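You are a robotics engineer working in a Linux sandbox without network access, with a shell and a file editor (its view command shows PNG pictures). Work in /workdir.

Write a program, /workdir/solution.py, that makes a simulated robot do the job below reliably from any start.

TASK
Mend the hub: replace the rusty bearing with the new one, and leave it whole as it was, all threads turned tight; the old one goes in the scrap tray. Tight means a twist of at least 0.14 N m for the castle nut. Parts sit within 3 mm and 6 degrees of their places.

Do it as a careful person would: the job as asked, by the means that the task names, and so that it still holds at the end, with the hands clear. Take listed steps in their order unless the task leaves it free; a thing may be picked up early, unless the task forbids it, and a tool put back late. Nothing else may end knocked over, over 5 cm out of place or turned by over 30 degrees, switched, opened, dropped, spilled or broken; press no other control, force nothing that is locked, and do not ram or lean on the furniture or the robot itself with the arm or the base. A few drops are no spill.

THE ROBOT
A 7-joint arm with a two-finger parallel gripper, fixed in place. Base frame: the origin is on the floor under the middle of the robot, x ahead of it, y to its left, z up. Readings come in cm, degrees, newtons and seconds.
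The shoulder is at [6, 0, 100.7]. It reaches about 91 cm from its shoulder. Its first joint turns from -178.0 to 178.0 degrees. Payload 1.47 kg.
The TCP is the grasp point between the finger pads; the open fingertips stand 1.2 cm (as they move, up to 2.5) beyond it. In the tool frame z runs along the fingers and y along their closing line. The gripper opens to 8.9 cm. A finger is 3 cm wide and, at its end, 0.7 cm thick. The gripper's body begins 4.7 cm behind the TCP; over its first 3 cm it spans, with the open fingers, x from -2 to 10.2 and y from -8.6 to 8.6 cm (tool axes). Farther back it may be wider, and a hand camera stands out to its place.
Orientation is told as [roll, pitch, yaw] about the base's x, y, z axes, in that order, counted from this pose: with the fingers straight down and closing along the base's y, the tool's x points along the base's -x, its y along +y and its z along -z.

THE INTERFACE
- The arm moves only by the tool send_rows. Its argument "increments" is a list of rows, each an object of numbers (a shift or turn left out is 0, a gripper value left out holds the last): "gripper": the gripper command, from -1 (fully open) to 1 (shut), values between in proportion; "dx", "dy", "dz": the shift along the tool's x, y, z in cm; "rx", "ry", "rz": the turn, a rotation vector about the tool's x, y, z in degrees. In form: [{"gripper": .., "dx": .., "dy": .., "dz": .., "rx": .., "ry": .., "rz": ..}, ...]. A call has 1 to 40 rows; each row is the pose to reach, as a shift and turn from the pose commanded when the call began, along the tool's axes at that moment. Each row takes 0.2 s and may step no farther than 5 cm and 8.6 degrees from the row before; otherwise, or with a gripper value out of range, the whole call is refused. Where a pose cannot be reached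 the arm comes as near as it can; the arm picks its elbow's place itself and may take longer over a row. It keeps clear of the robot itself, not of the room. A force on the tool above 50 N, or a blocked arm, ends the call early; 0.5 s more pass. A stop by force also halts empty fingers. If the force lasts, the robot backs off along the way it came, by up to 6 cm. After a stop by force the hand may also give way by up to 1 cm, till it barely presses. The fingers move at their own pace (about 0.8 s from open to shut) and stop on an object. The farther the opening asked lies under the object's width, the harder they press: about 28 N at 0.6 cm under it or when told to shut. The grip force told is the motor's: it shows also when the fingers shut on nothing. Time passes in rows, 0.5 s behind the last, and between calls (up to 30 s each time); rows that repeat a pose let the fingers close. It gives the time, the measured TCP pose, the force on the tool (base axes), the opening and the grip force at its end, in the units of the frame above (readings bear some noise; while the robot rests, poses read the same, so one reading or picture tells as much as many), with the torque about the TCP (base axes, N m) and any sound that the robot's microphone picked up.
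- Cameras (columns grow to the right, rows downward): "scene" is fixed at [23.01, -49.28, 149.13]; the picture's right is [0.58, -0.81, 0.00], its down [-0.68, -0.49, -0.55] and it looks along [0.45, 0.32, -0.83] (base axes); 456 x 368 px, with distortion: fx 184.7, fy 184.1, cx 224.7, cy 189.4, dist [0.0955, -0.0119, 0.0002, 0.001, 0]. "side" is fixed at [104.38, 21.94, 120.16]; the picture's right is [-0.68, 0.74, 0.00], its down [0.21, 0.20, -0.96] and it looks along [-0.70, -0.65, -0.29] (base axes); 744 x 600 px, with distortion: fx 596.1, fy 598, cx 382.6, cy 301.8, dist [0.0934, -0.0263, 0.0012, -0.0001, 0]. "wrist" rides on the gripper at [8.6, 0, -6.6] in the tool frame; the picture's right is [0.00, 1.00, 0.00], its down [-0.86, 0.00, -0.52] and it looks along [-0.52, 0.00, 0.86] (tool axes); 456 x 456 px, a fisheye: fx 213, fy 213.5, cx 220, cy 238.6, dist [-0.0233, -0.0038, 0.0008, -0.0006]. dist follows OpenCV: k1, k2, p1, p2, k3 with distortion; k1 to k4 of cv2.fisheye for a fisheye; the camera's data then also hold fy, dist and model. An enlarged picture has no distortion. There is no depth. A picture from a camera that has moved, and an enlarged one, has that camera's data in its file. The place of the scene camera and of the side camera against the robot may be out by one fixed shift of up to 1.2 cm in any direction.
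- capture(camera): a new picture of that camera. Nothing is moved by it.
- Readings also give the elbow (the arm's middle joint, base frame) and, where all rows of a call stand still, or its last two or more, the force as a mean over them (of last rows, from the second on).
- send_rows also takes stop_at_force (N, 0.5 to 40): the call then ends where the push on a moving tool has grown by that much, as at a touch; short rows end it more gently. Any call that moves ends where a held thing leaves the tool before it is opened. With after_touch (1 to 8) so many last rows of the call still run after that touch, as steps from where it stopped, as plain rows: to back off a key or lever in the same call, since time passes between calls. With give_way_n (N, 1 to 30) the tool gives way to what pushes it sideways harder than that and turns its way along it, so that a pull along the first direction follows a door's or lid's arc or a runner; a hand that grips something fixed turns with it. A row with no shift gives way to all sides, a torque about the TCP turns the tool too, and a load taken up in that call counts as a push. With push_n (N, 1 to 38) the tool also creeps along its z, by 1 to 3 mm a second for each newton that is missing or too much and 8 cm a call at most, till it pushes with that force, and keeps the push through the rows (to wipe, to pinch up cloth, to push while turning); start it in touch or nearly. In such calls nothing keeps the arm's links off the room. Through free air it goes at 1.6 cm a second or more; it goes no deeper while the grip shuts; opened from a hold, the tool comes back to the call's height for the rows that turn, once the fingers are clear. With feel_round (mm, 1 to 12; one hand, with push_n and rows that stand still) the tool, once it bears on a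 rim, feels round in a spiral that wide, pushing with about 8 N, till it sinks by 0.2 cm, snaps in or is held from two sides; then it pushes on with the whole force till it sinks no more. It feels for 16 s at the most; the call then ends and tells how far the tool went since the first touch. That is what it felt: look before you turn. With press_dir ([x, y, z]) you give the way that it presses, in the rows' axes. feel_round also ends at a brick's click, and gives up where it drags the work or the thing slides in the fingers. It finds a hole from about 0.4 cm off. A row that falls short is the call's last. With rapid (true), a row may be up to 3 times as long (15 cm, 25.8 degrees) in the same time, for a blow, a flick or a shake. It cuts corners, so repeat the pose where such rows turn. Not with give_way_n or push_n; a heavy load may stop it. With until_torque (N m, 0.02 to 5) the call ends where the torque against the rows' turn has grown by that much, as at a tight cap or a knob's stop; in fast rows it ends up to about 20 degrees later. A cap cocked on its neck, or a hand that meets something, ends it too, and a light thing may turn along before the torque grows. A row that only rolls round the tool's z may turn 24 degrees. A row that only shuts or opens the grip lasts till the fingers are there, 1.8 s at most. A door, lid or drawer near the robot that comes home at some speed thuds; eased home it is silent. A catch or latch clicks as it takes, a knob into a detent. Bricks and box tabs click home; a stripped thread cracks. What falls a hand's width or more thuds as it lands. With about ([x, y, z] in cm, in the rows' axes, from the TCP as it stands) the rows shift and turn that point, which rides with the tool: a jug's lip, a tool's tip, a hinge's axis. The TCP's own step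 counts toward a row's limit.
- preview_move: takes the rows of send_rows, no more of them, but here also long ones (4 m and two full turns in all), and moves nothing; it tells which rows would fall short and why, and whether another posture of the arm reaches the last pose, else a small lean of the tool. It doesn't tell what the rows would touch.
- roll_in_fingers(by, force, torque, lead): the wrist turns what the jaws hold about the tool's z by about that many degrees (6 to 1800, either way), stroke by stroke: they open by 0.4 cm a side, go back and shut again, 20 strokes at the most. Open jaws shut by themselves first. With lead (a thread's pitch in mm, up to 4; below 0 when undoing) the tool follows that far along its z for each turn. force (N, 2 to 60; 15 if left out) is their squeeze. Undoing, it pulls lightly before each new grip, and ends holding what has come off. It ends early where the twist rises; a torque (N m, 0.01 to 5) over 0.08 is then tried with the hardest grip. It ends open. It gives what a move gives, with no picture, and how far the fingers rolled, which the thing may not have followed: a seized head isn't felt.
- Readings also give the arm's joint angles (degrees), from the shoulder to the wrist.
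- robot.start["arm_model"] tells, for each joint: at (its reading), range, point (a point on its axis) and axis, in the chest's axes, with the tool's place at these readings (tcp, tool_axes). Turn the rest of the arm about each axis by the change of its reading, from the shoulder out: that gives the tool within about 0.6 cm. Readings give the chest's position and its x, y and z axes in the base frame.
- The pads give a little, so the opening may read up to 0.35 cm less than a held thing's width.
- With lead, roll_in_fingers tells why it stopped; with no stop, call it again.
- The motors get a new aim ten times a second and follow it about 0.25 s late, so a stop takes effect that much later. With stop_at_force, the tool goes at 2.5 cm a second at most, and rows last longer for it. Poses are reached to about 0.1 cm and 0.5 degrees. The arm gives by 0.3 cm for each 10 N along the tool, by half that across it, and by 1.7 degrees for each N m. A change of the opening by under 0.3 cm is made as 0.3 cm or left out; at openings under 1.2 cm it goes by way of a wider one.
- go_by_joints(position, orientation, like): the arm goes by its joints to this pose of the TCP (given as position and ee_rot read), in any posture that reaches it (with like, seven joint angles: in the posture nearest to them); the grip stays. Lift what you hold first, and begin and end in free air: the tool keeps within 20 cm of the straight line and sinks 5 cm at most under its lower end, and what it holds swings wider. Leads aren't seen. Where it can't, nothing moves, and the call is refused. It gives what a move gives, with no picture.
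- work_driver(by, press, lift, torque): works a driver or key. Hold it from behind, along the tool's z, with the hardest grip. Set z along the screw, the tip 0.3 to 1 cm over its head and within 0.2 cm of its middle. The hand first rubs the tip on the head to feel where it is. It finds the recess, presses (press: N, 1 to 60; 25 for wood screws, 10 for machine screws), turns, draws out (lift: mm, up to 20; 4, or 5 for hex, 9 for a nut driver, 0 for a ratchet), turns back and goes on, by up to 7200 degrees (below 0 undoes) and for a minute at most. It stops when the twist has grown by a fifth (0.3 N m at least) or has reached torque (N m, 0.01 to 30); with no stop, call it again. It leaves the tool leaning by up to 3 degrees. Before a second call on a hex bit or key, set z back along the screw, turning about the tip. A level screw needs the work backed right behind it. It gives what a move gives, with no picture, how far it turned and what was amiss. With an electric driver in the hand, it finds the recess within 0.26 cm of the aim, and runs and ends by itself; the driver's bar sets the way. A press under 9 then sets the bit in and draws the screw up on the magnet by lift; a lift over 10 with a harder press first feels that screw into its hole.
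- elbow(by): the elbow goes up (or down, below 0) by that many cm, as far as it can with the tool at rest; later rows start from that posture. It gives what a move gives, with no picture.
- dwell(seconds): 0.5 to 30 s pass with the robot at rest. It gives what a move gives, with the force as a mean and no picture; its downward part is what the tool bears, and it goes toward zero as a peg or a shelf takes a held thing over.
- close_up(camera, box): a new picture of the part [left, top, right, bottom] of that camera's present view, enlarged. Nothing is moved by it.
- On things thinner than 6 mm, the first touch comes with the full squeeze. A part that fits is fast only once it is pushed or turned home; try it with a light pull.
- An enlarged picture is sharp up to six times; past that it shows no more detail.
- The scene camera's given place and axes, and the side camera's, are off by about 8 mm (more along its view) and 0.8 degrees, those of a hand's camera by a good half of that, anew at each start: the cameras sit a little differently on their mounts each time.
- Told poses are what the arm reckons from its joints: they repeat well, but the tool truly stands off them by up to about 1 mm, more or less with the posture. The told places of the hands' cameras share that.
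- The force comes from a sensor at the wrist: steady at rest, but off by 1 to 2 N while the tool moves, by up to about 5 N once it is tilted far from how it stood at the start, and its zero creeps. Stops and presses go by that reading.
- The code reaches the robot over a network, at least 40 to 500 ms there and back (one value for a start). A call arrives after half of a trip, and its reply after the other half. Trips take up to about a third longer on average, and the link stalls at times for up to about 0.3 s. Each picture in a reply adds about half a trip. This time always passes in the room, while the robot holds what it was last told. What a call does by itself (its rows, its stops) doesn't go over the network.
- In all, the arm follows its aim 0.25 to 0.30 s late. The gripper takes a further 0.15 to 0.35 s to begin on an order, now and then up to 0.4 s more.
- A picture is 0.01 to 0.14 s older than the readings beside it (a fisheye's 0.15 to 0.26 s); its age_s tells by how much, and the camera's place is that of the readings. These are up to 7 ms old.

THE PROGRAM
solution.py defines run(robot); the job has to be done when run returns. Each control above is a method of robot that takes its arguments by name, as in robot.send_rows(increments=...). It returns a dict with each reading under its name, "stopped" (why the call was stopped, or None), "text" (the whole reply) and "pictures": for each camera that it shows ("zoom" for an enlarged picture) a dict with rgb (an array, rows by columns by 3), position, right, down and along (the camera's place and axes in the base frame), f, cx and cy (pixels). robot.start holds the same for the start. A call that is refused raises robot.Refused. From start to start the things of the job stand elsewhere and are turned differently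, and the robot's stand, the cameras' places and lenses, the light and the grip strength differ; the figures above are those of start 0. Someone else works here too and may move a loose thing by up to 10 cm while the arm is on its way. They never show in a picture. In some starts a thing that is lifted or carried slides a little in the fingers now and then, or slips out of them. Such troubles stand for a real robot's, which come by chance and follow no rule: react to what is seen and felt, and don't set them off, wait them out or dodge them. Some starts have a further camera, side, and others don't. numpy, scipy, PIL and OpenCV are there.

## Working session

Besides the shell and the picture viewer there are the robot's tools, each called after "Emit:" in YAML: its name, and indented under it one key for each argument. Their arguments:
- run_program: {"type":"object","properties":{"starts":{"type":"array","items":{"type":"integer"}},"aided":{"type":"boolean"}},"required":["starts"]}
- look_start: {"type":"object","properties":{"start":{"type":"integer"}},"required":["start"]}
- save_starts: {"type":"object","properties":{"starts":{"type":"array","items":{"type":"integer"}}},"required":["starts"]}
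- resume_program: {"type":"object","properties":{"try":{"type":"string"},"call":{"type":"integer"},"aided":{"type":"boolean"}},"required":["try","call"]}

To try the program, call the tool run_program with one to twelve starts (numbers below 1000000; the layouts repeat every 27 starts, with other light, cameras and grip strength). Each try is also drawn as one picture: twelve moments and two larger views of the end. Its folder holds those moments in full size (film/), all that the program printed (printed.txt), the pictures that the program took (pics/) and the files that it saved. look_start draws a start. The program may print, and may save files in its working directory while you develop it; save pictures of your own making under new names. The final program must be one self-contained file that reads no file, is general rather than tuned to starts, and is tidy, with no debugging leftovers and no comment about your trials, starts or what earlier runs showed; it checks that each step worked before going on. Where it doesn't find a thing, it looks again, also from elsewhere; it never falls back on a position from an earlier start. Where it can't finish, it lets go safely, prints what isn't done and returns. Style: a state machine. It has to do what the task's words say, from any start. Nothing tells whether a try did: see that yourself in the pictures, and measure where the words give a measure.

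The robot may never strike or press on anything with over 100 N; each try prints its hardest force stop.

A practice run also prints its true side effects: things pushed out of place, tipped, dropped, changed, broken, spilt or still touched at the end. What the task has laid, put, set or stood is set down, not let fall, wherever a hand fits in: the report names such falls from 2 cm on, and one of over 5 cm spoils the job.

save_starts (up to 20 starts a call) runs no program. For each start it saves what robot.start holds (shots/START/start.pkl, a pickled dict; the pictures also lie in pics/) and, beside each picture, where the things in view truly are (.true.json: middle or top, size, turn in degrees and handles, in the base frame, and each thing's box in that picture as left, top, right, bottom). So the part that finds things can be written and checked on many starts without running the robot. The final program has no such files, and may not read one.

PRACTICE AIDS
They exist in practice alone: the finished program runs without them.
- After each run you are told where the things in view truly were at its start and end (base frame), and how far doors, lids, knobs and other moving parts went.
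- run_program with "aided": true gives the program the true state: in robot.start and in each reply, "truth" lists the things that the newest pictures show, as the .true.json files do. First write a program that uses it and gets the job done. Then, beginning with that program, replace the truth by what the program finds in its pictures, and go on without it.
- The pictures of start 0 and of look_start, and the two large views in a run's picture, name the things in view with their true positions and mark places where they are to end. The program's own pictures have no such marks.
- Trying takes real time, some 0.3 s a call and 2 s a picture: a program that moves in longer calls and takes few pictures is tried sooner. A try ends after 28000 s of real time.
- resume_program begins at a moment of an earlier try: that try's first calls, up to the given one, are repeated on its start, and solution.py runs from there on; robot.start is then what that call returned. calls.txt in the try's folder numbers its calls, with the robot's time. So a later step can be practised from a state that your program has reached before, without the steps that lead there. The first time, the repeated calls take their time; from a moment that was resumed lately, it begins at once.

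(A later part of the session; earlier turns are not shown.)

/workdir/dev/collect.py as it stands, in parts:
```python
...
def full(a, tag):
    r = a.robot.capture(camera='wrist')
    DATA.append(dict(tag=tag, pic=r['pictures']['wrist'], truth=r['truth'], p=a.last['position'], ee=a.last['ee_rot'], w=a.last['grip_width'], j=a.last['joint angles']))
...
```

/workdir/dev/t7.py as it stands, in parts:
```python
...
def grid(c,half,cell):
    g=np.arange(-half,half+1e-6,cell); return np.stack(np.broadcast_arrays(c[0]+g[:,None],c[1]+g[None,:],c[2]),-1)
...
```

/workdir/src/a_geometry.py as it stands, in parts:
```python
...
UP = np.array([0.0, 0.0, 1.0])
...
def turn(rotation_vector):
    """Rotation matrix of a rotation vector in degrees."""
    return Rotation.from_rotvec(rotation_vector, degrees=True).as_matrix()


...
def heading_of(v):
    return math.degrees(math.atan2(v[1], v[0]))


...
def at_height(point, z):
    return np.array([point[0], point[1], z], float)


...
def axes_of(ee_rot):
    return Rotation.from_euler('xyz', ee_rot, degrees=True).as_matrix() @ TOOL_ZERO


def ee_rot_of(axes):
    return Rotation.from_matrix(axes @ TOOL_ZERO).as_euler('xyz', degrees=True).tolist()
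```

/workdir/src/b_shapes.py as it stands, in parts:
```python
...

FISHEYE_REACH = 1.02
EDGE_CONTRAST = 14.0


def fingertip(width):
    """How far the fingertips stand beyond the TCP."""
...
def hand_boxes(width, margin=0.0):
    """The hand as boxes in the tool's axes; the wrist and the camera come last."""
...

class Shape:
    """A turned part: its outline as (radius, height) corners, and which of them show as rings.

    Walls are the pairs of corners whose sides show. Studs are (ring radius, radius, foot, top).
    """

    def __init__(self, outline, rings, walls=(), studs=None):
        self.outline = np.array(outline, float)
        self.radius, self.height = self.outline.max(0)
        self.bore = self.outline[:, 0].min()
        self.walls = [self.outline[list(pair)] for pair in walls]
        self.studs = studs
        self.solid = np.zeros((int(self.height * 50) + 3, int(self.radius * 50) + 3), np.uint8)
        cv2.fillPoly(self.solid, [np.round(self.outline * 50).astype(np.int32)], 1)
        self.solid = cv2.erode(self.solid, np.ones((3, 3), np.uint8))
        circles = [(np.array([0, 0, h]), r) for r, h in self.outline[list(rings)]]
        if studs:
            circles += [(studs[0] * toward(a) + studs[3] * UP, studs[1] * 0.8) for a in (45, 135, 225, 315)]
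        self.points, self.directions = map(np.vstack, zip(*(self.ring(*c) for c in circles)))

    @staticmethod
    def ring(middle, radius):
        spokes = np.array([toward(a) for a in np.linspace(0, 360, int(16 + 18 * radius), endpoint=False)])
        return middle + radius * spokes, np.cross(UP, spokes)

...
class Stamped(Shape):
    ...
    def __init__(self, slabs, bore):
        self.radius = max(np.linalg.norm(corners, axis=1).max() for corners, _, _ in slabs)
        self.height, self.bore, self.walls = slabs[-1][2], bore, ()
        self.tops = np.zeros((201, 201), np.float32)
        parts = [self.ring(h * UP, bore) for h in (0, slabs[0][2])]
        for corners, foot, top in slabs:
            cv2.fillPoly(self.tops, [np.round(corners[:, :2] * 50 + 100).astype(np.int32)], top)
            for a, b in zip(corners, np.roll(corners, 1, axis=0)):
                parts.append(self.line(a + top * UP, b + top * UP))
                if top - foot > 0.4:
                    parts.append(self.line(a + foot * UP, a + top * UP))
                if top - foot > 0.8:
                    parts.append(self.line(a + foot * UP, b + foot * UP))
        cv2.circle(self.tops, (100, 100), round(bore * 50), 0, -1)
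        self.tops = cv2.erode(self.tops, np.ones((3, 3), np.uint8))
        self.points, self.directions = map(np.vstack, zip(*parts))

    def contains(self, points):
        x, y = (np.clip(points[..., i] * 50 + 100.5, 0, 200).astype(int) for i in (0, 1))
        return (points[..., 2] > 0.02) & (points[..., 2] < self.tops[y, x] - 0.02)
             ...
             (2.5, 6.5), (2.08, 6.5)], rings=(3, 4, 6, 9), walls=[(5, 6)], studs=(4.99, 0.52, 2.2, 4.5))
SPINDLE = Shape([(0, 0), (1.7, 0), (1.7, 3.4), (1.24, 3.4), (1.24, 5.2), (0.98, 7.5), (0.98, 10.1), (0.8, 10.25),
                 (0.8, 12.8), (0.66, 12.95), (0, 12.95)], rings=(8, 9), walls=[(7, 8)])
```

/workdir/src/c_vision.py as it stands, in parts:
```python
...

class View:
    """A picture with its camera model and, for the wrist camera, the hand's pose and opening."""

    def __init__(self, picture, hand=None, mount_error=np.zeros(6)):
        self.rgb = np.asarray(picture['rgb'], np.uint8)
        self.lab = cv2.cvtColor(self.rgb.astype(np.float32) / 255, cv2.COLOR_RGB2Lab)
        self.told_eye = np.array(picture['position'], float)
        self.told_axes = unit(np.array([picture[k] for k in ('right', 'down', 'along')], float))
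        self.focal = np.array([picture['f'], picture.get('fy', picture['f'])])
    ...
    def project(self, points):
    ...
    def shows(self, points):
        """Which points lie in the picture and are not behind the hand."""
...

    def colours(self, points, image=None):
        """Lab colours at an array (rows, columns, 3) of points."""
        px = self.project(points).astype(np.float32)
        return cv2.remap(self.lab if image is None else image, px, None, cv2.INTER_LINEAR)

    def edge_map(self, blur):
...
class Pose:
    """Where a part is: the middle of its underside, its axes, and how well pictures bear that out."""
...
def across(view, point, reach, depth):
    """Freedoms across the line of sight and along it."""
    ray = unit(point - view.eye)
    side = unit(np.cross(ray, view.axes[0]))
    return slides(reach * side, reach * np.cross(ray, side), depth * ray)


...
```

```bash
cd /workdir; python3 - <<'E'
s=open('src/b_shapes.py').read()
s=s.replace("""        self.points, self.directions = map(np.vstack, zip(*(self.ring(*c) for c in circles)))
""","""        self.points, self.directions = map(np.vstack, zip(*(self.ring(*c) for c in circles)))
        self.discs = circles
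""")
s=s.replace("""        self.points, self.directions = map(np.vstack, zip(*parts))

    def contains""","""        self.points, self.directions = map(np.vstack, zip(*parts))
        self.discs = [(self.height * UP, self.radius)]

    def contains""")
s=s.replace("""FISHEYE_REACH = 1.02
EDGE_CONTRAST = 14.0


""","")
s=s.replace("""SPINDLE = Shape([(0, 0), (1.7, 0), (1.7, 3.4), (1.24, 3.4), (1.24, 5.2), (0.98, 7.5), (0.98, 10.1), (0.8, 10.25),
                 (0.8, 12.8), (0.66, 12.95), (0, 12.95)], rings=(8, 9), walls=[(7, 8)])
""","""SPINDLE = Shape([(0, 0), (1.7, 0), (1.7, 3.4), (1.24, 3.4), (1.24, 5.2), (0.98, 7.5), (0.98, 10.1), (0.8, 10.25),
                 (0.8, 12.8), (0.66, 12.95), (0, 12.95)], rings=(8, 9), walls=[(7, 8)])
PLATE_REACH, PLATE_HEIGHT = 9.0, 0.8
BLOCK_REACH, BLOCK_HEIGHT = 2.9, 2.6
TRAY_SIZE, TRAY_RIM, TRAY_FLOOR = np.array([13.0, 11.0]), 3.0, 0.4
""")
open('src/b_shapes.py','w').write(s)
s=open('src/c_vision.py').read()
s=s.replace("""class View:""","""FISHEYE_REACH = 1.02  # radians off the axis within which the wrist camera is used
EDGE_CONTRAST = 14.0  # Lab difference at which an edge counts half


class View:""",1)
s=s.replace('''    def colours(self, points, image=None):
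        """Lab colours at an array (rows, columns, 3) of points."""
        px = self.project(points).astype(np.float32)
        return cv2.remap(self.lab if image is None else image, px, None, cv2.INTER_LINEAR)
''','''    def sample(self, image, points):
        """Values of an image of this view at an array (rows, columns, 3) of points."""
        return cv2.remap(image, self.project(points).astype(np.float32), None, cv2.INTER_LINEAR)
''')
s+='''def grid(middle, half, cell):
    steps = np.arange(-half, half + cell / 2, cell)
    return np.stack(np.broadcast_arrays(middle[0] + steps[:, None], middle[1] + steps, middle[2]), axis=-1)


def disc(radius, cell):
    steps = np.arange(-int(radius / cell), int(radius / cell) + 1) * cell
    return (np.hypot(steps[:, None], steps) <= radius + 1e-6).astype(np.uint8)


def colour_mask(view, colour, bench_rgb):
    """Pixels of a named colour, judged against the bench's so that the light does not matter."""
    ratio = np.log((cv2.GaussianBlur(view.rgb.astype(np.float32), (0, 0), 1) + 2) / (bench_rgb + 2))
    light = ratio[..., 1].astype(np.float32)
    red, blue = ratio[..., 0] - light, ratio[..., 2] - light
    masks = {'green': (red < -0.22) & (blue < 0.2) & (light > -2.2),
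             'red': (red > 0.7) & (blue > -0.15),
             'rust': (red > 0.35) & (blue < -0.3) & (light < -0.65),
             'blue': (red < -0.2) & (blue > 0.35),
             'black': (light < -0.75) & (np.abs(red) < 0.25) & (blue > -0.15),
             'brass': (blue < -0.28) & (np.abs(red) < 0.3) & (light > -0.5)}
    if colour in masks:
        return masks[colour].astype(np.float32)
    slope = np.hypot(cv2.Sobel(light, cv2.CV_32F, 1, 0), cv2.Sobel(light, cv2.CV_32F, 0, 1)) / 8
    thing = (np.hypot(red, blue) > 0.1) | (light < -0.8) | (light > 0.35) | (slope > 0.06)
    bare = 1 - cv2.morphologyEx(thing.astype(np.uint8), cv2.MORPH_CLOSE, np.ones((5, 5), np.uint8))
    _, labels, stats, _ = cv2.connectedComponentsWithStats(bare, connectivity=4)
    thing = (bare == 0) | (stats[labels, cv2.CC_STAT_AREA] < 500)
    if colour == 'steel':
        thing &= ~(masks['green'] | masks['red'] | masks['rust'] | (blue < -0.8))
    return thing.astype(np.float32)


def colour_share(views, colour, bench_rgb, points):
    """For each point, the share of the views that show it in this colour."""
    seen = [view.shows(points) for view in views]
    hits = sum(s * view.sample(colour_mask(view, colour, bench_rgb), points) for s, view in zip(seen, views))
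    return (hits / np.maximum(sum(seen), 1)).astype(np.float32)


def patches(share, points, radius, least):
    """Places where the share is high over a disc of this radius and low around it, with their strength."""
    cell = points[1, 0, 0] - points[0, 0, 0]
    inner, outer = disc(radius, cell), disc(radius + 2.0, cell)
    inside, around = (cv2.filter2D(share, -1, k.astype(np.float32)) for k in (inner, outer))
    strength = inside / inner.sum() - (around - inside) / (outer.sum() - inner.sum())
    strength = cv2.GaussianBlur(strength, (0, 0), 1)
    peaks = np.argwhere((strength == cv2.dilate(strength, outer)) & (strength > least))
    return sorted(((points[i, j], float(strength[i, j])) for i, j in peaks), key=lambda peak: -peak[1])


'''
open('src/c_vision.py','w').write(s)
E
cat > src/d_bench.py <<'E'
# ------------------------------------------------------------- bench model

class Part:
    """A loose part and what is known of it."""

    def __init__(self, name, shape, colour, seat, width, grip_height, least_score, period=None, phase=0.0):
        self.name, self.shape, self.colour = name, shape, colour
        self.seat = seat                  # height of its underside over the bench when it is mounted
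        self.width = width                # opening of the fingers that hold it
        self.grip_height = grip_height    # height of the fingertips over its underside
        self.least_score = least_score    # a fit below this is something else
        self.period, self.phase = period, phase  # headings that suit the fingers; none for a round part
        self.pose = None
        self.last_seen = None

    def middle(self, pose):
        return pose.point(self.shape.height / 2 * UP)

    def lowest(self, pose):
        return float(pose.point(self.shape.points)[:, 2].min())


class Bench:
    """How high things stand around the spindle, seen from above."""

    CELL = 0.5
    MARGINS = (0.0, 0.5, 1.0, 1.5)

    def __init__(self, foot):
        self.foot = foot
        self.points = grid(foot, 44, self.CELL)
        self.clutter = np.zeros(self.points.shape[:2], np.float32)
        self.tray = None

    def cells(self, points):
        index = np.round((points[..., :2] - self.points[0, 0, :2]) / self.CELL).astype(int)
        index = np.clip(index, 0, len(self.clutter) - 1)
        return index[..., 0], index[..., 1]

    def within(self, middle, radius):
        return np.linalg.norm(self.points[..., :2] - middle[:2], axis=-1) <= radius

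    def carve(self, views, bench_rgb):
        """A place is free from that height on where some view shows bare bench through it."""
        masks = [colour_mask(view, 'thing', bench_rgb) for view in views]
        filled = np.ones(self.clutter.shape, bool)
        self.clutter[:] = 0
        for height in (0.3, *range(1, 10), *range(10, 30, 2)):
            points = self.points[filled][None] + height * UP
            free = sum(view.shows(points) & (view.sample(mask, points) < 0.5) for view, mask in zip(views, masks))
            filled[filled] = free[0] == 0
            self.clutter[filled] = height + 0.7
            if not filled.any():
                break
        self.clutter = cv2.morphologyEx(self.clutter, cv2.MORPH_CLOSE, disc(1.0, self.CELL))
        self.clutter[self.within(self.foot, PLATE_REACH) & (self.clutter > 0)] = PLATE_HEIGHT
        self.clutter[self.within(self.foot, BLOCK_REACH)] = BLOCK_HEIGHT

    def over_tray(self, margin):
        local = np.abs(self.tray.local(self.points)[..., :2])
        return np.all(local <= TRAY_SIZE / 2 + margin, axis=-1)

    def forget(self, where):
        """Take something that is known by its shape out of the clutter."""
        self.clutter[where & ~self.within(self.foot, PLATE_REACH - 0.5)] = 0

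    def heights(self, placed):
        """The clutter with the spindle, the tray and these (shape, pose) pairs standing on it."""
        heights = self.clutter.copy()
        if self.tray is not None:
            heights[self.over_tray(0.1)] = TRAY_RIM
            heights[self.over_tray(-0.5)] = TRAY_FLOOR
        for shape, pose in [(SPINDLE, Pose(self.foot))] + placed:
            for middle, radius in shape.discs:
                top = pose.point(middle)[2] - self.foot[2] + radius * math.sin(math.radians(pose.tilt))
                covered = self.within(pose.point(middle), radius + 0.1)
                heights[covered] = np.maximum(heights[covered], top)
        return heights

    def grown(self, heights):
        return [cv2.dilate(heights, disc(margin, self.CELL)) for margin in self.MARGINS]

    def underside(self, position, axes, opening):
        """How low the hand hangs over each place."""
        points = position + hand_points(round(opening, 1)) @ axes.T
        lowest = np.full(self.clutter.shape, 99, np.float32)
        np.minimum.at(lowest, self.cells(points), points[:, 2] - self.foot[2])
        return lowest

    def room(self, grown, position, axes, opening):
        """The widest of the margins that the hand keeps from everything; below 0 if it would touch."""
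        lowest = self.underside(position, axes, opening)
        kept = [margin for margin, heights in zip(self.MARGINS, grown) if not np.any((heights > 0) & (lowest < heights))]
        return max(kept, default=-1.0)


E
python3 - <<'E'
s=open('/workdir/src/b_shapes.py').read()
s=s.replace('''class Shape:''','''@functools.lru_cache(maxsize=None)
def hand_points(width):
    """Points that fill the hand."""
    boxes = [np.meshgrid(*(np.linspace(a, b, int((b - a) / 0.6) + 2) for a, b in zip(low, high)))
             for low, high in hand_boxes(width)]
    return np.vstack([np.stack(box, axis=-1).reshape(-1, 3) for box in boxes])


class Shape:''',1)
open('/workdir/src/b_shapes.py','w').write(s)
s=open('/workdir/src/a_geometry.py').read()
s='''"""Replace the hub's rusty inner bearing.

The robot finds the hub, calibrates its wrist camera on it and maps the bench. It takes off the dust
cap and the castle nut, lifts off the hub with the outer bearing and the washers riding in it, lays
the rusty bearing in the scrap tray, seats the new one and builds everything up again. Each state
looks before it acts and checks what it did; a part that was dropped or moved is searched for.

Lengths are in cm, angles in degrees, forces in N.
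"""
import collections
import functools
'''+s
open('/workdir/src/a_geometry.py','w').write(s)
E
cat > src/e_arm.py <<'E'
# --------------------------------------------------------------------- arm

FULL_OPENING = 8.9
SHOULDER = np.array([6.0, 0.0, 100.7])


class Trouble(Exception):
    """A step did not work."""


class Slipped(Trouble):
    """The held part has left the fingers."""


class Arm:
    """Moves in the base frame, and pictures from the wrist."""

    def __init__(self, robot):
        self.robot = robot
        self.opening = FULL_OPENING
        self.held_width = None
        self.mount_error = np.zeros(6)
        self.note(robot.start, resync=True)
        self.first_view = self.wide_view()

    def note(self, reply, resync=False):
        """Take in a reply; with resync, later moves count from where the tool is."""
        self.reply = reply
        self.hand = (np.array(reply['position']), axes_of(reply['ee_rot']), reply['grip_width'])
        if resync:
            self.position, self.axes = self.hand[:2]

    @property
    def frame(self):
        return Pose(*self.hand[:2])

    @property
    def joints(self):
        return self.reply['joint angles']

    def way_to(self, position, axes):
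        """Shift and turn in the tool's axes; a roll goes the way that the last joint allows."""
        spin = Rotation.from_matrix(self.axes.T @ axes).as_rotvec(degrees=True)
        angle = np.linalg.norm(spin)
        if abs(spin[2]) > max(0.95 * angle, 90) and abs(self.joints[6] + spin[2]) > 180:
            spin *= 1 - 360 / angle
        return self.axes.T @ (position - self.position), spin

    def row(self, shift, spin):
        values = [1 - 2 * self.opening / FULL_OPENING, *shift, *spin]
        return dict(zip(('gripper', 'dx', 'dy', 'dz', 'rx', 'ry', 'rz'), map(float, values)))

    def can_reach(self, poses):
        rows = [self.row(*self.way_to(*pose)) for pose in poses]
        try:
            return 'fall short' not in self.robot.preview_move(increments=rows)['text']
        except self.robot.Refused:
            return False

    def move(self, position=None, axes=None, step=4.5, guard=None, rest=1):
        """Go straight to a pose. With a guard, a push of that force ends the move: tells if one did."""
        position = self.position if position is None else position
        axes = self.axes if axes is None else axes
        shift, spin = self.way_to(position, axes)
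        count = max(np.linalg.norm(shift) / step, np.linalg.norm(spin) / 8, 0.1)
        count = math.ceil(count if guard else count * math.pi / 2)
        if count + rest > 40:
            half_way = (self.position + position) / 2, self.axes @ turn(spin / 2)
            return self.move(*half_way, step, guard, 0) or self.move(position, axes, step, guard, rest)
        shares = np.arange(1, count + 1) / count
        if not guard:
            shares = (1 - np.cos(shares * math.pi)) / 2
        rows = [self.row(share * shift, share * spin) for share in [*shares, *[1.0] * rest]]
        reply = self.robot.send_rows(increments=rows, **({'stop_at_force': guard} if guard else {}))
        short = 'out of reach' in reply['text']
        self.position, self.axes = position, axes
        self.note(reply, resync=short or bool(reply['stopped']))
        if self.held_width and ('left the tool' in reply['text'] or self.hand[2] < self.held_width - 0.55):
            raise Slipped('the part slipped out of the fingers')
        if short:
            raise Trouble('a pose is out of reach')
        if reply['stopped'] and not (guard and 'as much as was asked' in reply['text']):
            raise Trouble(f'the arm was stopped: {reply["stopped"]}')
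        return bool(reply['stopped'])

    def trim(self):
        """Take out what the last move missed its aim by."""
        position, axes = self.position, self.axes
        for _ in range(3):
            if np.linalg.norm(self.hand[0] - position) < 0.05:
                break
            self.note(self.reply, resync=True)
            self.move(position, axes)

    def sink(self, z, guard, slow=1.0):
        """Go straight down to a height, the last stretch slowly; tells if a touch ended it."""
        if self.position[2] > z + slow + 0.2 and self.move(at_height(self.position, z + slow), step=0.5, guard=guard + 1):
            return True
        return self.move(at_height(self.position, z), step=0.15, guard=guard)

    def set_opening(self, opening):
        self.opening = float(np.clip(opening, 0, FULL_OPENING))
        self.move(rest=2)

    def go_by_joints(self, position, axes):
        """Go to a pose in free air, with the elbow up and the wrist unwound."""
        like = [heading_of(position - SHOULDER), 0, 0, 100, 0, 60, 0]
        reply = self.robot.go_by_joints(position=position.tolist(), orientation=ee_rot_of(axes), like=like)
        self.note(reply, resync=True)

    def roll(self, **how):
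        """Turn what lies between the fingers until the robot gives a reason to stop; returns its words."""
        for _ in range(5):
            self.note(self.robot.roll_in_fingers(**how), resync=True)
            if 'stopped:' in self.reply['text']:
                return self.reply['text'].split('stopped:')[1].strip()
        return 'it turns on and on'

    def wide_view(self):
        return View(self.robot.capture(camera='wrist')['pictures']['wrist'], self.hand, self.mount_error)

    def close_view(self, point, half):
        """An enlarged picture of what lies within half of the point."""
        first = self.first_view
        point = Pose(*first.hand[:2]).point(self.frame.local(point))
        side, down, _ = (freedom[:3] for freedom in across(first, point, half, 0))
        corners = first.project(point + np.array([side, -side, down, -down]))
        size = np.array(first.rgb.shape[1::-1])
        reach = np.clip(np.ptp(corners, axis=0).max() / 2, size[0] / 12, size[0] / 3.5)
        middle = np.clip(corners.mean(0), reach, size - reach)
        box = [int(v) for v in (*(middle - reach), *(middle + reach))]
        return View(self.robot.close_up(camera='wrist', box=box)['pictures']['zoom'], self.hand, self.mount_error)


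E
```

```text
(no output)
```

```bash
cd /workdir && ls -la . src dev && cat src/a_geometry.py src/b_shapes.py
```

```text
.:
total 40
drwxr-xr-x  8 agent agent 4096 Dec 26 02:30 .
drwxr-xr-x 22 root  root  4096 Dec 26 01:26 ..
drwxr-xr-x  2 agent agent 4096 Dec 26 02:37 dev
drwxr-xr-x  2 agent agent 4096 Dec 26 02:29 pics
drwxr-xr-x 45 agent agent 4096 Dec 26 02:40 runs
drwxr-xr-x 29 agent agent 4096 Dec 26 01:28 shots
-rw-r--r--  1 agent agent 6366 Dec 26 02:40 solution.py
drwxr-xr-x  2 agent agent 4096 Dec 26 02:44 src
drwxr-xr-x  3 agent agent 4096 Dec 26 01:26 start0

dev:
total 124
drwxr-xr-x 2 agent agent  4096 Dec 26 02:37 .
drwxr-xr-x 8 agent agent  4096 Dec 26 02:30 ..
-rw-r--r-- 1 agent agent   397 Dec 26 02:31 E.pkl
-rw-r--r-- 1 agent agent   907 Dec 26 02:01 cam.py
-rw-r--r-- 1 agent agent 14698 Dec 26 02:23 collect.py
-rw-r--r-- 1 agent agent  1409 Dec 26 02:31 core.py
-rw-r--r-- 1 agent agent 11631 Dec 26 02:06 hack17.py
-rw-r--r-- 1 agent agent 12215 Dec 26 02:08 hack19.py
-rw-r--r-- 1 agent agent 12629 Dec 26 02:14 hack20.py
-rw-r--r-- 1 agent agent  3995 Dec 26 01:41 lib0.py
-rw-r--r-- 1 agent agent  5026 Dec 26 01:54 lib1.py
-rw-r--r-- 1 agent agent   518 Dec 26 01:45 mont.py
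-rw-r--r-- 1 agent agent   715 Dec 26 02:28 sheet.py
-rw-r--r-- 1 agent agent   812 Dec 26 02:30 t1.py
-rw-r--r-- 1 agent agent   756 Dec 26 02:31 t2.py
-rw-r--r-- 1 agent agent  2231 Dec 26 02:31 t3.py
-rw-r--r-- 1 agent agent  1667 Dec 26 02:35 t4.py
-rw-r--r-- 1 agent agent  3104 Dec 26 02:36 t5.py
-rw-r--r-- 1 agent agent  1466 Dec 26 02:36 t6.py
-rw-r--r-- 1 agent agent  1591 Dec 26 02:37 t7.py

src:
total 48
drwxr-xr-x 2 agent agent  4096 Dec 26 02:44 .
drwxr-xr-x 8 agent agent  4096 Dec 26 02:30 ..
-rw-r--r-- 1 agent agent  2055 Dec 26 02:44 a_geometry.py
-rw-r--r-- 1 agent agent  7855 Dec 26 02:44 b_shapes.py
-rw-r--r-- 1 agent agent 10801 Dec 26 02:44 c_vision.py
-rw-r--r-- 1 agent agent  4471 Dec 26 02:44 d_bench.py
-rw-r--r-- 1 agent agent  6047 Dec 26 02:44 e_arm.py
"""Replace the hub's rusty inner bearing.

The robot finds the hub, calibrates its wrist camera on it and maps the bench. It takes off the dust
cap and the castle nut, lifts off the hub with the outer bearing and the washers riding in it, lays
the rusty bearing in the scrap tray, seats the new one and builds everything up again. Each state
looks before it acts and checks what it did; a part that was dropped or moved is searched for.

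Lengths are in cm, angles in degrees, forces in N.
"""
import collections
import functools
import math

import cv2
import numpy as np
from scipy.spatial.transform import Rotation

# ---------------------------------------------------------------- geometry

UP = np.array([0.0, 0.0, 1.0])
FLAT = np.array([1.0, 1.0, 0.0])
TOOL_ZERO = np.diag([-1.0, 1.0, -1.0])


def unit(v):
    return v / (np.linalg.norm(v, axis=-1, keepdims=True) + 1e-12)


def turn(rotation_vector):
    """Rotation matrix of a rotation vector in degrees."""
    return Rotation.from_rotvec(rotation_vector, degrees=True).as_matrix()


def toward(heading):
    return np.array([math.cos(math.radians(heading)), math.sin(math.radians(heading)), 0.0])


def heading_of(v):
    return math.degrees(math.atan2(v[1], v[0]))


def wrap(angle, period=360.0):
    return (angle + period / 2) % period - period / 2


def apart(a, b):
    """Distance seen from above."""
    return float(np.linalg.norm((np.asarray(a) - b)[:2]))


def at_height(point, z):
    return np.array([point[0], point[1], z], float)


def attitude(heading, tilt=0.0):
    """Tool axes: fingers down, camera toward the heading, fingertips swung that way by the tilt."""
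    s, c = math.sin(math.radians(tilt)), math.cos(math.radians(tilt))
    x, z = c * toward(heading) + s * UP, s * toward(heading) - c * UP
    return np.column_stack([x, np.cross(z, x), z])


def axes_of(ee_rot):
    return Rotation.from_euler('xyz', ee_rot, degrees=True).as_matrix() @ TOOL_ZERO


def ee_rot_of(axes):
    return Rotation.from_matrix(axes @ TOOL_ZERO).as_euler('xyz', degrees=True).tolist()


# ------------------------------------------------------------------ shapes

def fingertip(width):
    """How far the fingertips stand beyond the TCP."""
    return float(np.interp(width, [0, 2, 4, 5, 6, 7, 8.9], [2.45, 2.5, 2.4, 2.27, 2.08, 1.84, 1.2]))


def hand_boxes(width, margin=0.0):
    """The hand as boxes in the tool's axes; the wrist and the camera come last."""
    half, tip = width / 2, fingertip(width)
    boxes = []
    for x, y, z in ((1.5, (half, half + 0.75), (tip - 1.2, tip)),
                    (1.6, (half, half + 1.5), (tip - 4.0, tip - 1.2)),
                    (1.5, (half - 0.3, half + 2.4), (-3.2, tip - 4.0)),
                    (1.2, (min(half, 2.0), half + 3.6), (-4.6, -3.2)),
                    (0.8, (5.0, min(half + 4.9, 8.6)), (-8.0, -4.2))):
        boxes += [([-x, y[0], z[0]], [x, y[1], z[1]]), ([-x, -y[1], z[0]], [x, -y[0], z[1]])]
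    boxes += [([-2.7, -5.4, -8.0], [2.7, 5.4, -4.55]), ([-3.6, -5.4, -15.0], [3.6, 5.4, -8.0]),
              ([-5.7, -2.5, -12.6], [-3.0, 2.5, -7.2]), ([-4.5, -4.5, -24.0], [4.5, 4.5, -15.0]),
              ([7.0, -1.6, -10.5], [11.0, 1.6, -4.7])]
    return [(np.array(low) - margin, np.array(high) + margin) for low, high in boxes]


@functools.lru_cache(maxsize=None)
def hand_points(width):
    """Points that fill the hand."""
    boxes = [np.meshgrid(*(np.linspace(a, b, int((b - a) / 0.6) + 2) for a, b in zip(low, high)))
             for low, high in hand_boxes(width)]
    return np.vstack([np.stack(box, axis=-1).reshape(-1, 3) for box in boxes])


class Shape:
    """A turned part: its outline as (radius, height) corners, and which of them show as rings.

    Walls are the pairs of corners whose sides show. Studs are (ring radius, radius, foot, top).
    """

    def __init__(self, outline, rings, walls=(), studs=None):
        self.outline = np.array(outline, float)
        self.radius, self.height = self.outline.max(0)
        self.bore = self.outline[:, 0].min()
        self.walls = [self.outline[list(pair)] for pair in walls]
        self.studs = studs
        self.solid = np.zeros((int(self.height * 50) + 3, int(self.radius * 50) + 3), np.uint8)
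        cv2.fillPoly(self.solid, [np.round(self.outline * 50).astype(np.int32)], 1)
        self.solid = cv2.erode(self.solid, np.ones((3, 3), np.uint8))
        circles = [(np.array([0, 0, h]), r) for r, h in self.outline[list(rings)]]
        if studs:
            circles += [(studs[0] * toward(a) + studs[3] * UP, studs[1] * 0.8) for a in (45, 135, 225, 315)]
        self.points, self.directions = map(np.vstack, zip(*(self.ring(*c) for c in circles)))
        self.discs = circles

    @staticmethod
    def ring(middle, radius):
        spokes = np.array([toward(a) for a in np.linspace(0, 360, int(16 + 18 * radius), endpoint=False)])
        return middle + radius * spokes, np.cross(UP, spokes)

    @staticmethod
    def line(a, b):
        steps = np.linspace(0.1, 0.9, max(2, int(np.linalg.norm(b - a) / 0.2)))[:, None]
        return a + steps * (b - a), np.tile(unit(b - a), (len(steps), 1))

    def contains(self, points):
        r = (np.hypot(points[..., 0], points[..., 1]) * 50 + 0.5).astype(int)
        h = np.floor(points[..., 2] * 50 + 0.5).astype(int)
        rows, columns = self.solid.shape
        inside = (h > 0) & (self.solid[np.clip(h, 0, rows - 1), np.minimum(r, columns - 1)] > 0)
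        if self.studs:
            ring, radius, foot, top = self.studs
            off = np.abs(points[..., :2]) - ring * math.sqrt(0.5)
            inside |= ((np.hypot(off[..., 0], off[..., 1]) < radius) & (points[..., 2] > foot)
                       & (points[..., 2] < top - 0.03))
        return inside

    def hides(self, points, eye):
        """Which points the shape covers, seen from the eye (all in the shape's frame)."""
        rays = unit(eye - points)
        nearest = np.einsum('ij,ij->i', self.height / 2 * UP - points, rays)[:, None]
        span = math.hypot(self.radius, self.height / 2)
        steps = np.linspace(0, 1, 70) ** 1.5 * np.minimum(2 * span, np.maximum(nearest + span, 0))
        steps += np.maximum(nearest - span, 0.06)
        return self.contains(points[:, None] + steps[..., None] * rays[:, None]).any(1)

    def edges(self, eye):
        parts = [(self.points, self.directions)]
        for (r0, h0), (r1, h1) in self.walls:
            lean = (r0 + (r1 - r0) / (h1 - h0) * (eye[2] - h0)) / (math.hypot(*eye[:2]) + 1e-9)
            for side in (-1, 1) if abs(lean) < 0.9 else ():
                spoke = toward(heading_of(eye) + side * math.degrees(math.acos(lean)))
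                parts.append(self.line(r0 * spoke + h0 * UP, r1 * spoke + h1 * UP))
        points, directions = map(np.vstack, zip(*parts))
        seen = ~self.hides(points, eye)
        return points[seen], directions[seen]


class Stamped(Shape):
    """A flat part with a round hole: slabs of (corners, foot, top) that stand on one another."""

    def __init__(self, slabs, bore):
        self.radius = max(np.linalg.norm(corners, axis=1).max() for corners, _, _ in slabs)
        self.height, self.bore, self.walls = slabs[-1][2], bore, ()
        self.tops = np.zeros((201, 201), np.float32)
        parts = [self.ring(h * UP, bore) for h in (0, slabs[0][2])]
        for corners, foot, top in slabs:
            cv2.fillPoly(self.tops, [np.round(corners[:, :2] * 50 + 100).astype(np.int32)], top)
            for a, b in zip(corners, np.roll(corners, 1, axis=0)):
                parts.append(self.line(a + top * UP, b + top * UP))
                if top - foot > 0.4:
                    parts.append(self.line(a + foot * UP, a + top * UP))
                if top - foot > 0.8:
                    parts.append(self.line(a + foot * UP, b + foot * UP))
        cv2.circle(self.tops, (100, 100), round(bore * 50), 0, -1)
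        self.tops = cv2.erode(self.tops, np.ones((3, 3), np.uint8))
        self.points, self.directions = map(np.vstack, zip(*parts))
        self.discs = [(self.height * UP, self.radius)]

    def contains(self, points):
        x, y = (np.clip(points[..., i] * 50 + 100.5, 0, 200).astype(int) for i in (0, 1))
        return (points[..., 2] > 0.02) & (points[..., 2] < self.tops[y, x] - 0.02)


def castle_nut():
    slabs = [(np.array([1.385 * toward(a) for a in range(30, 390, 60)]), 0, 1.07)]
    tooth = np.array([[0.88, -0.265, 0], [1.12, -0.265, 0], [1.12, 0.265, 0], [0.88, 0.265, 0]])
    return Stamped(slabs + [(tooth @ turn(a * UP), 1.07, 1.58) for a in range(0, 360, 60)], 0.87)


def toothed_washer():
    tooth = ((1.31, -13), (1.57, -2), (1.57, 2), (1.31, 13))
    return Stamped([(np.array([r * toward(a + b) for a in range(0, 360, 30) for r, b in tooth]), 0, 0.2)], 0.84)


CAP = Shape([(2.55, 0), (2.78, 0), (2.78, 0.15), (2.68, 0.2), (2.49, 4.1), (1.5, 4.3), (0, 4.4), (0, 4.25),
             (2.4, 3.95)], rings=(0, 1, 2, 4), walls=[(3, 4)])
NUT = castle_nut()
LOCK_WASHER = toothed_washer()
WASHER = Shape([(0.85, 0), (1.92, 0), (1.92, 0.3), (0.85, 0.3)], rings=(1, 2, 3))
OUTER_BEARING = Shape([(1.0, 0), (1.7, 0), (1.97, 1.5), (1.97, 1.7), (1.0, 1.7)], rings=(0, 1, 3, 4), walls=[(1, 2)])
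BEARING = Shape([(1.29, 0), (2.27, 0), (2.27, 0.15), (2.09, 1.51), (1.88, 1.51), (1.88, 1.6), (1.29, 1.6)],
                rings=(0, 1, 3, 5, 6), walls=[(2, 3)])
HUB = Shape([(2.3, 0), (3.2, 0), (3.2, 1.45), (6.17, 1.45), (6.17, 2.2), (2.74, 2.2), (2.74, 5.9), (2.5, 5.9),
             (2.5, 6.5), (2.08, 6.5)], rings=(3, 4, 6, 9), walls=[(5, 6)], studs=(4.99, 0.52, 2.2, 4.5))
SPINDLE = Shape([(0, 0), (1.7, 0), (1.7, 3.4), (1.24, 3.4), (1.24, 5.2), (0.98, 7.5), (0.98, 10.1), (0.8, 10.25),
                 (0.8, 12.8), (0.66, 12.95), (0, 12.95)], rings=(8, 9), walls=[(7, 8)])
PLATE_REACH, PLATE_HEIGHT = 9.0, 0.8
BLOCK_REACH, BLOCK_HEIGHT = 2.9, 2.6
TRAY_SIZE, TRAY_RIM, TRAY_FLOOR = np.array([13.0, 11.0]), 3.0, 0.4
```

```bash
cd /workdir && cat src/c_vision.py
```

```text
# ------------------------------------------------------------------ vision

FISHEYE_REACH = 1.02  # radians off the axis within which the wrist camera is used
EDGE_CONTRAST = 14.0  # Lab difference at which an edge counts half


class View:
    """A picture with its camera model and, for the wrist camera, the hand's pose and opening."""

    def __init__(self, picture, hand=None, mount_error=np.zeros(6)):
        self.rgb = np.asarray(picture['rgb'], np.uint8)
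        self.lab = cv2.cvtColor(self.rgb.astype(np.float32) / 255, cv2.COLOR_RGB2Lab)
        self.told_eye = np.array(picture['position'], float)
        self.told_axes = unit(np.array([picture[k] for k in ('right', 'down', 'along')], float))
        self.focal = np.array([picture['f'], picture.get('fy', picture['f'])])
        self.middle = np.array([picture['cx'], picture['cy']])
        self.fisheye = picture.get('model') == 'fisheye'
        self.dist = list(picture.get('dist', [0.0] * 4))
        self.hand = hand
        self.edge_maps = {}
        self.remount(mount_error)

    def remount(self, error):
        """Correct the told camera pose by a shift and a turn in the tool's axes."""
        tool = self.hand[1] if self.hand else np.eye(3)
        self.eye = self.told_eye + tool @ error[:3]
        self.axes = self.told_axes @ turn(tool @ error[3:]).T

    def project(self, points):
        d = (points - self.eye) @ self.axes.T
        r = np.hypot(d[..., 0], d[..., 1]) + 1e-9
        k = self.dist
        if self.fisheye:
            t = np.minimum(np.arctan2(r, d[..., 2]), 1.5)
            q = t * t
            image_r = t * (1 + q * (k[0] + q * (k[1] + q * (k[2] + q * k[3]))))
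        else:
            t = np.minimum(r / np.maximum(d[..., 2], 1e-3), 2.5)
            image_r = t * (1 + t * t * (k[0] + t * t * k[1]))
        return self.middle + self.focal * d[..., :2] * (image_r / r)[..., None]

    def shows(self, points):
        """Which points lie in the picture and are not behind the hand."""
        px = self.project(points)
        seen = np.all((px > 2) & (px < np.array(self.rgb.shape[1::-1]) - 3), axis=-1)
        if self.fisheye:
            seen &= unit(points - self.eye) @ self.axes[2] > math.cos(FISHEYE_REACH)
        if self.hand:
            position, axes, width = self.hand
            eye = (self.eye - position) @ axes
            ray = (points - position) @ axes - eye
            for low, high in hand_boxes(width, margin=0.15)[:-2]:
                a, b = (low - eye) / (ray + 1e-9), (high - eye) / (ray + 1e-9)
                enter, leave = np.minimum(a, b).max(-1), np.maximum(a, b).min(-1)
                seen &= ~((enter < leave) & (enter > 0) & (enter < 1))
        return seen

    def sample(self, image, points):
        """Values of an image of this view at an array (rows, columns, 3) of points."""
        return cv2.remap(image, self.project(points).astype(np.float32), None, cv2.INTER_LINEAR)

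    def edge_map(self, blur):
        """Edge strength (0 to 1) times the cosine and sine of twice the edge's direction."""
        if blur not in self.edge_maps:
            smooth = cv2.GaussianBlur(self.lab, (0, 0), blur)
            gx, gy = (cv2.Sobel(smooth, cv2.CV_32F, *d) * (blur + 1) * 0.3 for d in ((1, 0), (0, 1)))
            xx, xy, yy = (gx * gx).sum(2), (gx * gy).sum(2), (gy * gy).sum(2)
            size = np.sqrt(xx + yy) + 1e-6
            self.edge_maps[blur] = np.dstack([xx - yy, 2 * xy]) / (size * (size + EDGE_CONTRAST))[..., None]
        return self.edge_maps[blur]


class Pose:
    """Where a part is: the middle of its underside, its axes, and how well pictures bear that out."""

    def __init__(self, origin, axes=np.eye(3), score=0.0):
        self.origin, self.axes, self.score = np.array(origin, float), axes, score

    def point(self, local):
        return self.origin + np.asarray(local, float) @ self.axes.T

    def local(self, points):
        return (points - self.origin) @ self.axes

    def moved(self, twist):
        return Pose(self.origin + twist[:3], turn(twist[3:]) @ self.axes, self.score)

    @property
    def tilt(self):
        return math.degrees(math.acos(np.clip(self.axes[2, 2], -1, 1)))

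    @property
    def yaw(self):
        return heading_of(self.axes[:, 0])


def visible_edges(view, shape, pose, others=()):
    """Points and directions of the shape's edges that the view can show."""
    points, directions = shape.edges(pose.local(view.eye))
    points, directions = pose.point(points), directions @ pose.axes.T
    seen = view.shows(points)
    for other, where in others:
        seen &= ~other.hides(where.local(points), where.local(view.eye))
    return points[seen], directions[seen]


def fit(views, shape, pose, freedoms, others=(), rounds=4):
    """Lay the shape's edges on those in the views.

    Each freedom is a twist (shift, turn) that spans the range to be searched. The search narrows
    from round to round while the pictures are looked at more sharply.
    """
    random = np.random.default_rng(0)
    freedoms = np.array(freedoms, float)
    spread = 1.0
    for left in range(rounds - 1, -1, -1):
        terms = []
        for view in views:
            points, directions = visible_edges(view, shape, pose, others)
            if len(points) < 12:
                continue
            px = view.project(points)
            along = unit(view.project(points + 0.01 * directions) - px)
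            normal = np.column_stack([along[:, 1] ** 2 - along[:, 0] ** 2, -2 * along[:, 0] * along[:, 1]])
            shifts = np.array([view.project(pose.moved(0.01 * f).point(pose.local(points))) - px for f in freedoms])
            shifts = (100 * shifts).astype(np.float32)
            reach = spread * np.linalg.norm(shifts, axis=2).mean(1).max()
            blur = int(np.clip(2 ** round(math.log2(max(reach / 10, 1))), 1, 4)) if left else 1
            terms.append((view.edge_map(blur), px.astype(np.float32), shifts, normal.astype(np.float32)))
        if not terms:
            return Pose(pose.origin, pose.axes)
        best, size = np.zeros(len(freedoms)), spread
        for count in (900, 200, 120, 120):
            steps = best + size * random.uniform(-1, 1, (count, len(freedoms)))
            steps[0] = best
            scores = sum(np.einsum('snk,nk->s', cv2.remap(edges, px + np.tensordot(
                steps.astype(np.float32), shifts, 1), None, cv2.INTER_LINEAR), normal)
                for edges, px, shifts, normal in terms)
            best, size = steps[np.argmax(scores)], size * 0.4
        pose = pose.moved(best @ freedoms)
        pose.score = float(scores.max() / sum(len(term[1]) for term in terms))
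        spread *= 0.3
    return pose


def slides(*shifts):
    return [np.r_[s, 0, 0, 0] for s in shifts]


def spins(*turns):
    return [np.r_[0, 0, 0, t] for t in turns]


def level(reach):
    return slides([reach, 0, 0], [0, reach, 0])


def across(view, point, reach, depth):
    """Freedoms across the line of sight and along it."""
    ray = unit(point - view.eye)
    side = unit(np.cross(ray, view.axes[0]))
    return slides(reach * side, reach * np.cross(ray, side), depth * ray)


def mount_error(views, sightings):
    """The wrist camera's mounting error and the place of one fixed point seen in several views.

    The sightings are reckoned with the camera as told. Also gives the greatest miss in cm.
    """
    rows, misses = [np.eye(6, 9) / 0.5], [np.zeros(6)]
    for view, seen in zip(views, sightings):
        tool, ray = view.hand[1], seen - view.eye
        weight = (np.eye(3) - 0.75 * np.outer(unit(ray), unit(ray))) / 0.04
        swing = np.cross(tool.T, ray).T * math.pi / 180
        rows.append(weight @ np.hstack([tool, swing, -np.eye(3)]))
        misses.append(-weight @ seen)
    rows, misses = np.vstack(rows), np.concatenate(misses)
    solution = np.linalg.lstsq(rows, misses, rcond=None)[0]
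    return solution[:6], solution[6:], 0.04 * float(np.abs(rows @ solution - misses)[6:].max())


def grid(middle, half, cell):
    steps = np.arange(-half, half + cell / 2, cell)
    return np.stack(np.broadcast_arrays(middle[0] + steps[:, None], middle[1] + steps, middle[2]), axis=-1)


def disc(radius, cell):
    steps = np.arange(-int(radius / cell), int(radius / cell) + 1) * cell
    return (np.hypot(steps[:, None], steps) <= radius + 1e-6).astype(np.uint8)


def colour_mask(view, colour, bench_rgb):
    """Pixels of a named colour, judged against the bench's so that the light does not matter."""
    ratio = np.log((cv2.GaussianBlur(view.rgb.astype(np.float32), (0, 0), 1) + 2) / (bench_rgb + 2))
    light = ratio[..., 1].astype(np.float32)
    red, blue = ratio[..., 0] - light, ratio[..., 2] - light
    masks = {'green': (red < -0.22) & (blue < 0.2) & (light > -2.2),
             'red': (red > 0.7) & (blue > -0.15),
             'rust': (red > 0.35) & (blue < -0.3) & (light < -0.65),
             'blue': (red < -0.2) & (blue > 0.35),
             'black': (light < -0.75) & (np.abs(red) < 0.25) & (blue > -0.15),
             'brass': (blue < -0.28) & (np.abs(red) < 0.3) & (light > -0.5)}
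    if colour in masks:
        return masks[colour].astype(np.float32)
    slope = np.hypot(cv2.Sobel(light, cv2.CV_32F, 1, 0), cv2.Sobel(light, cv2.CV_32F, 0, 1)) / 8
    thing = (np.hypot(red, blue) > 0.1) | (light < -0.8) | (light > 0.35) | (slope > 0.06)
    bare = 1 - cv2.morphologyEx(thing.astype(np.uint8), cv2.MORPH_CLOSE, np.ones((5, 5), np.uint8))
    _, labels, stats, _ = cv2.connectedComponentsWithStats(bare, connectivity=4)
    thing = (bare == 0) | (stats[labels, cv2.CC_STAT_AREA] < 500)
    if colour == 'steel':
        thing &= ~(masks['green'] | masks['red'] | masks['rust'] | (blue < -0.8))
    return thing.astype(np.float32)


def colour_share(views, colour, bench_rgb, points):
    """For each point, the share of the views that show it in this colour."""
    seen = [view.shows(points) for view in views]
    hits = sum(s * view.sample(colour_mask(view, colour, bench_rgb), points) for s, view in zip(seen, views))
    return (hits / np.maximum(sum(seen), 1)).astype(np.float32)


def patches(share, points, radius, least):
    """Places where the share is high over a disc of this radius and low around it, with their strength."""
    cell = points[1, 0, 0] - points[0, 0, 0]
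    inner, outer = disc(radius, cell), disc(radius + 2.0, cell)
    inside, around = (cv2.filter2D(share, -1, k.astype(np.float32)) for k in (inner, outer))
    strength = inside / inner.sum() - (around - inside) / (outer.sum() - inner.sum())
    strength = cv2.GaussianBlur(strength, (0, 0), 1)
    peaks = np.argwhere((strength == cv2.dilate(strength, outer)) & (strength > least))
    return sorted(((points[i, j], float(strength[i, j])) for i, j in peaks), key=lambda peak: -peak[1])
```

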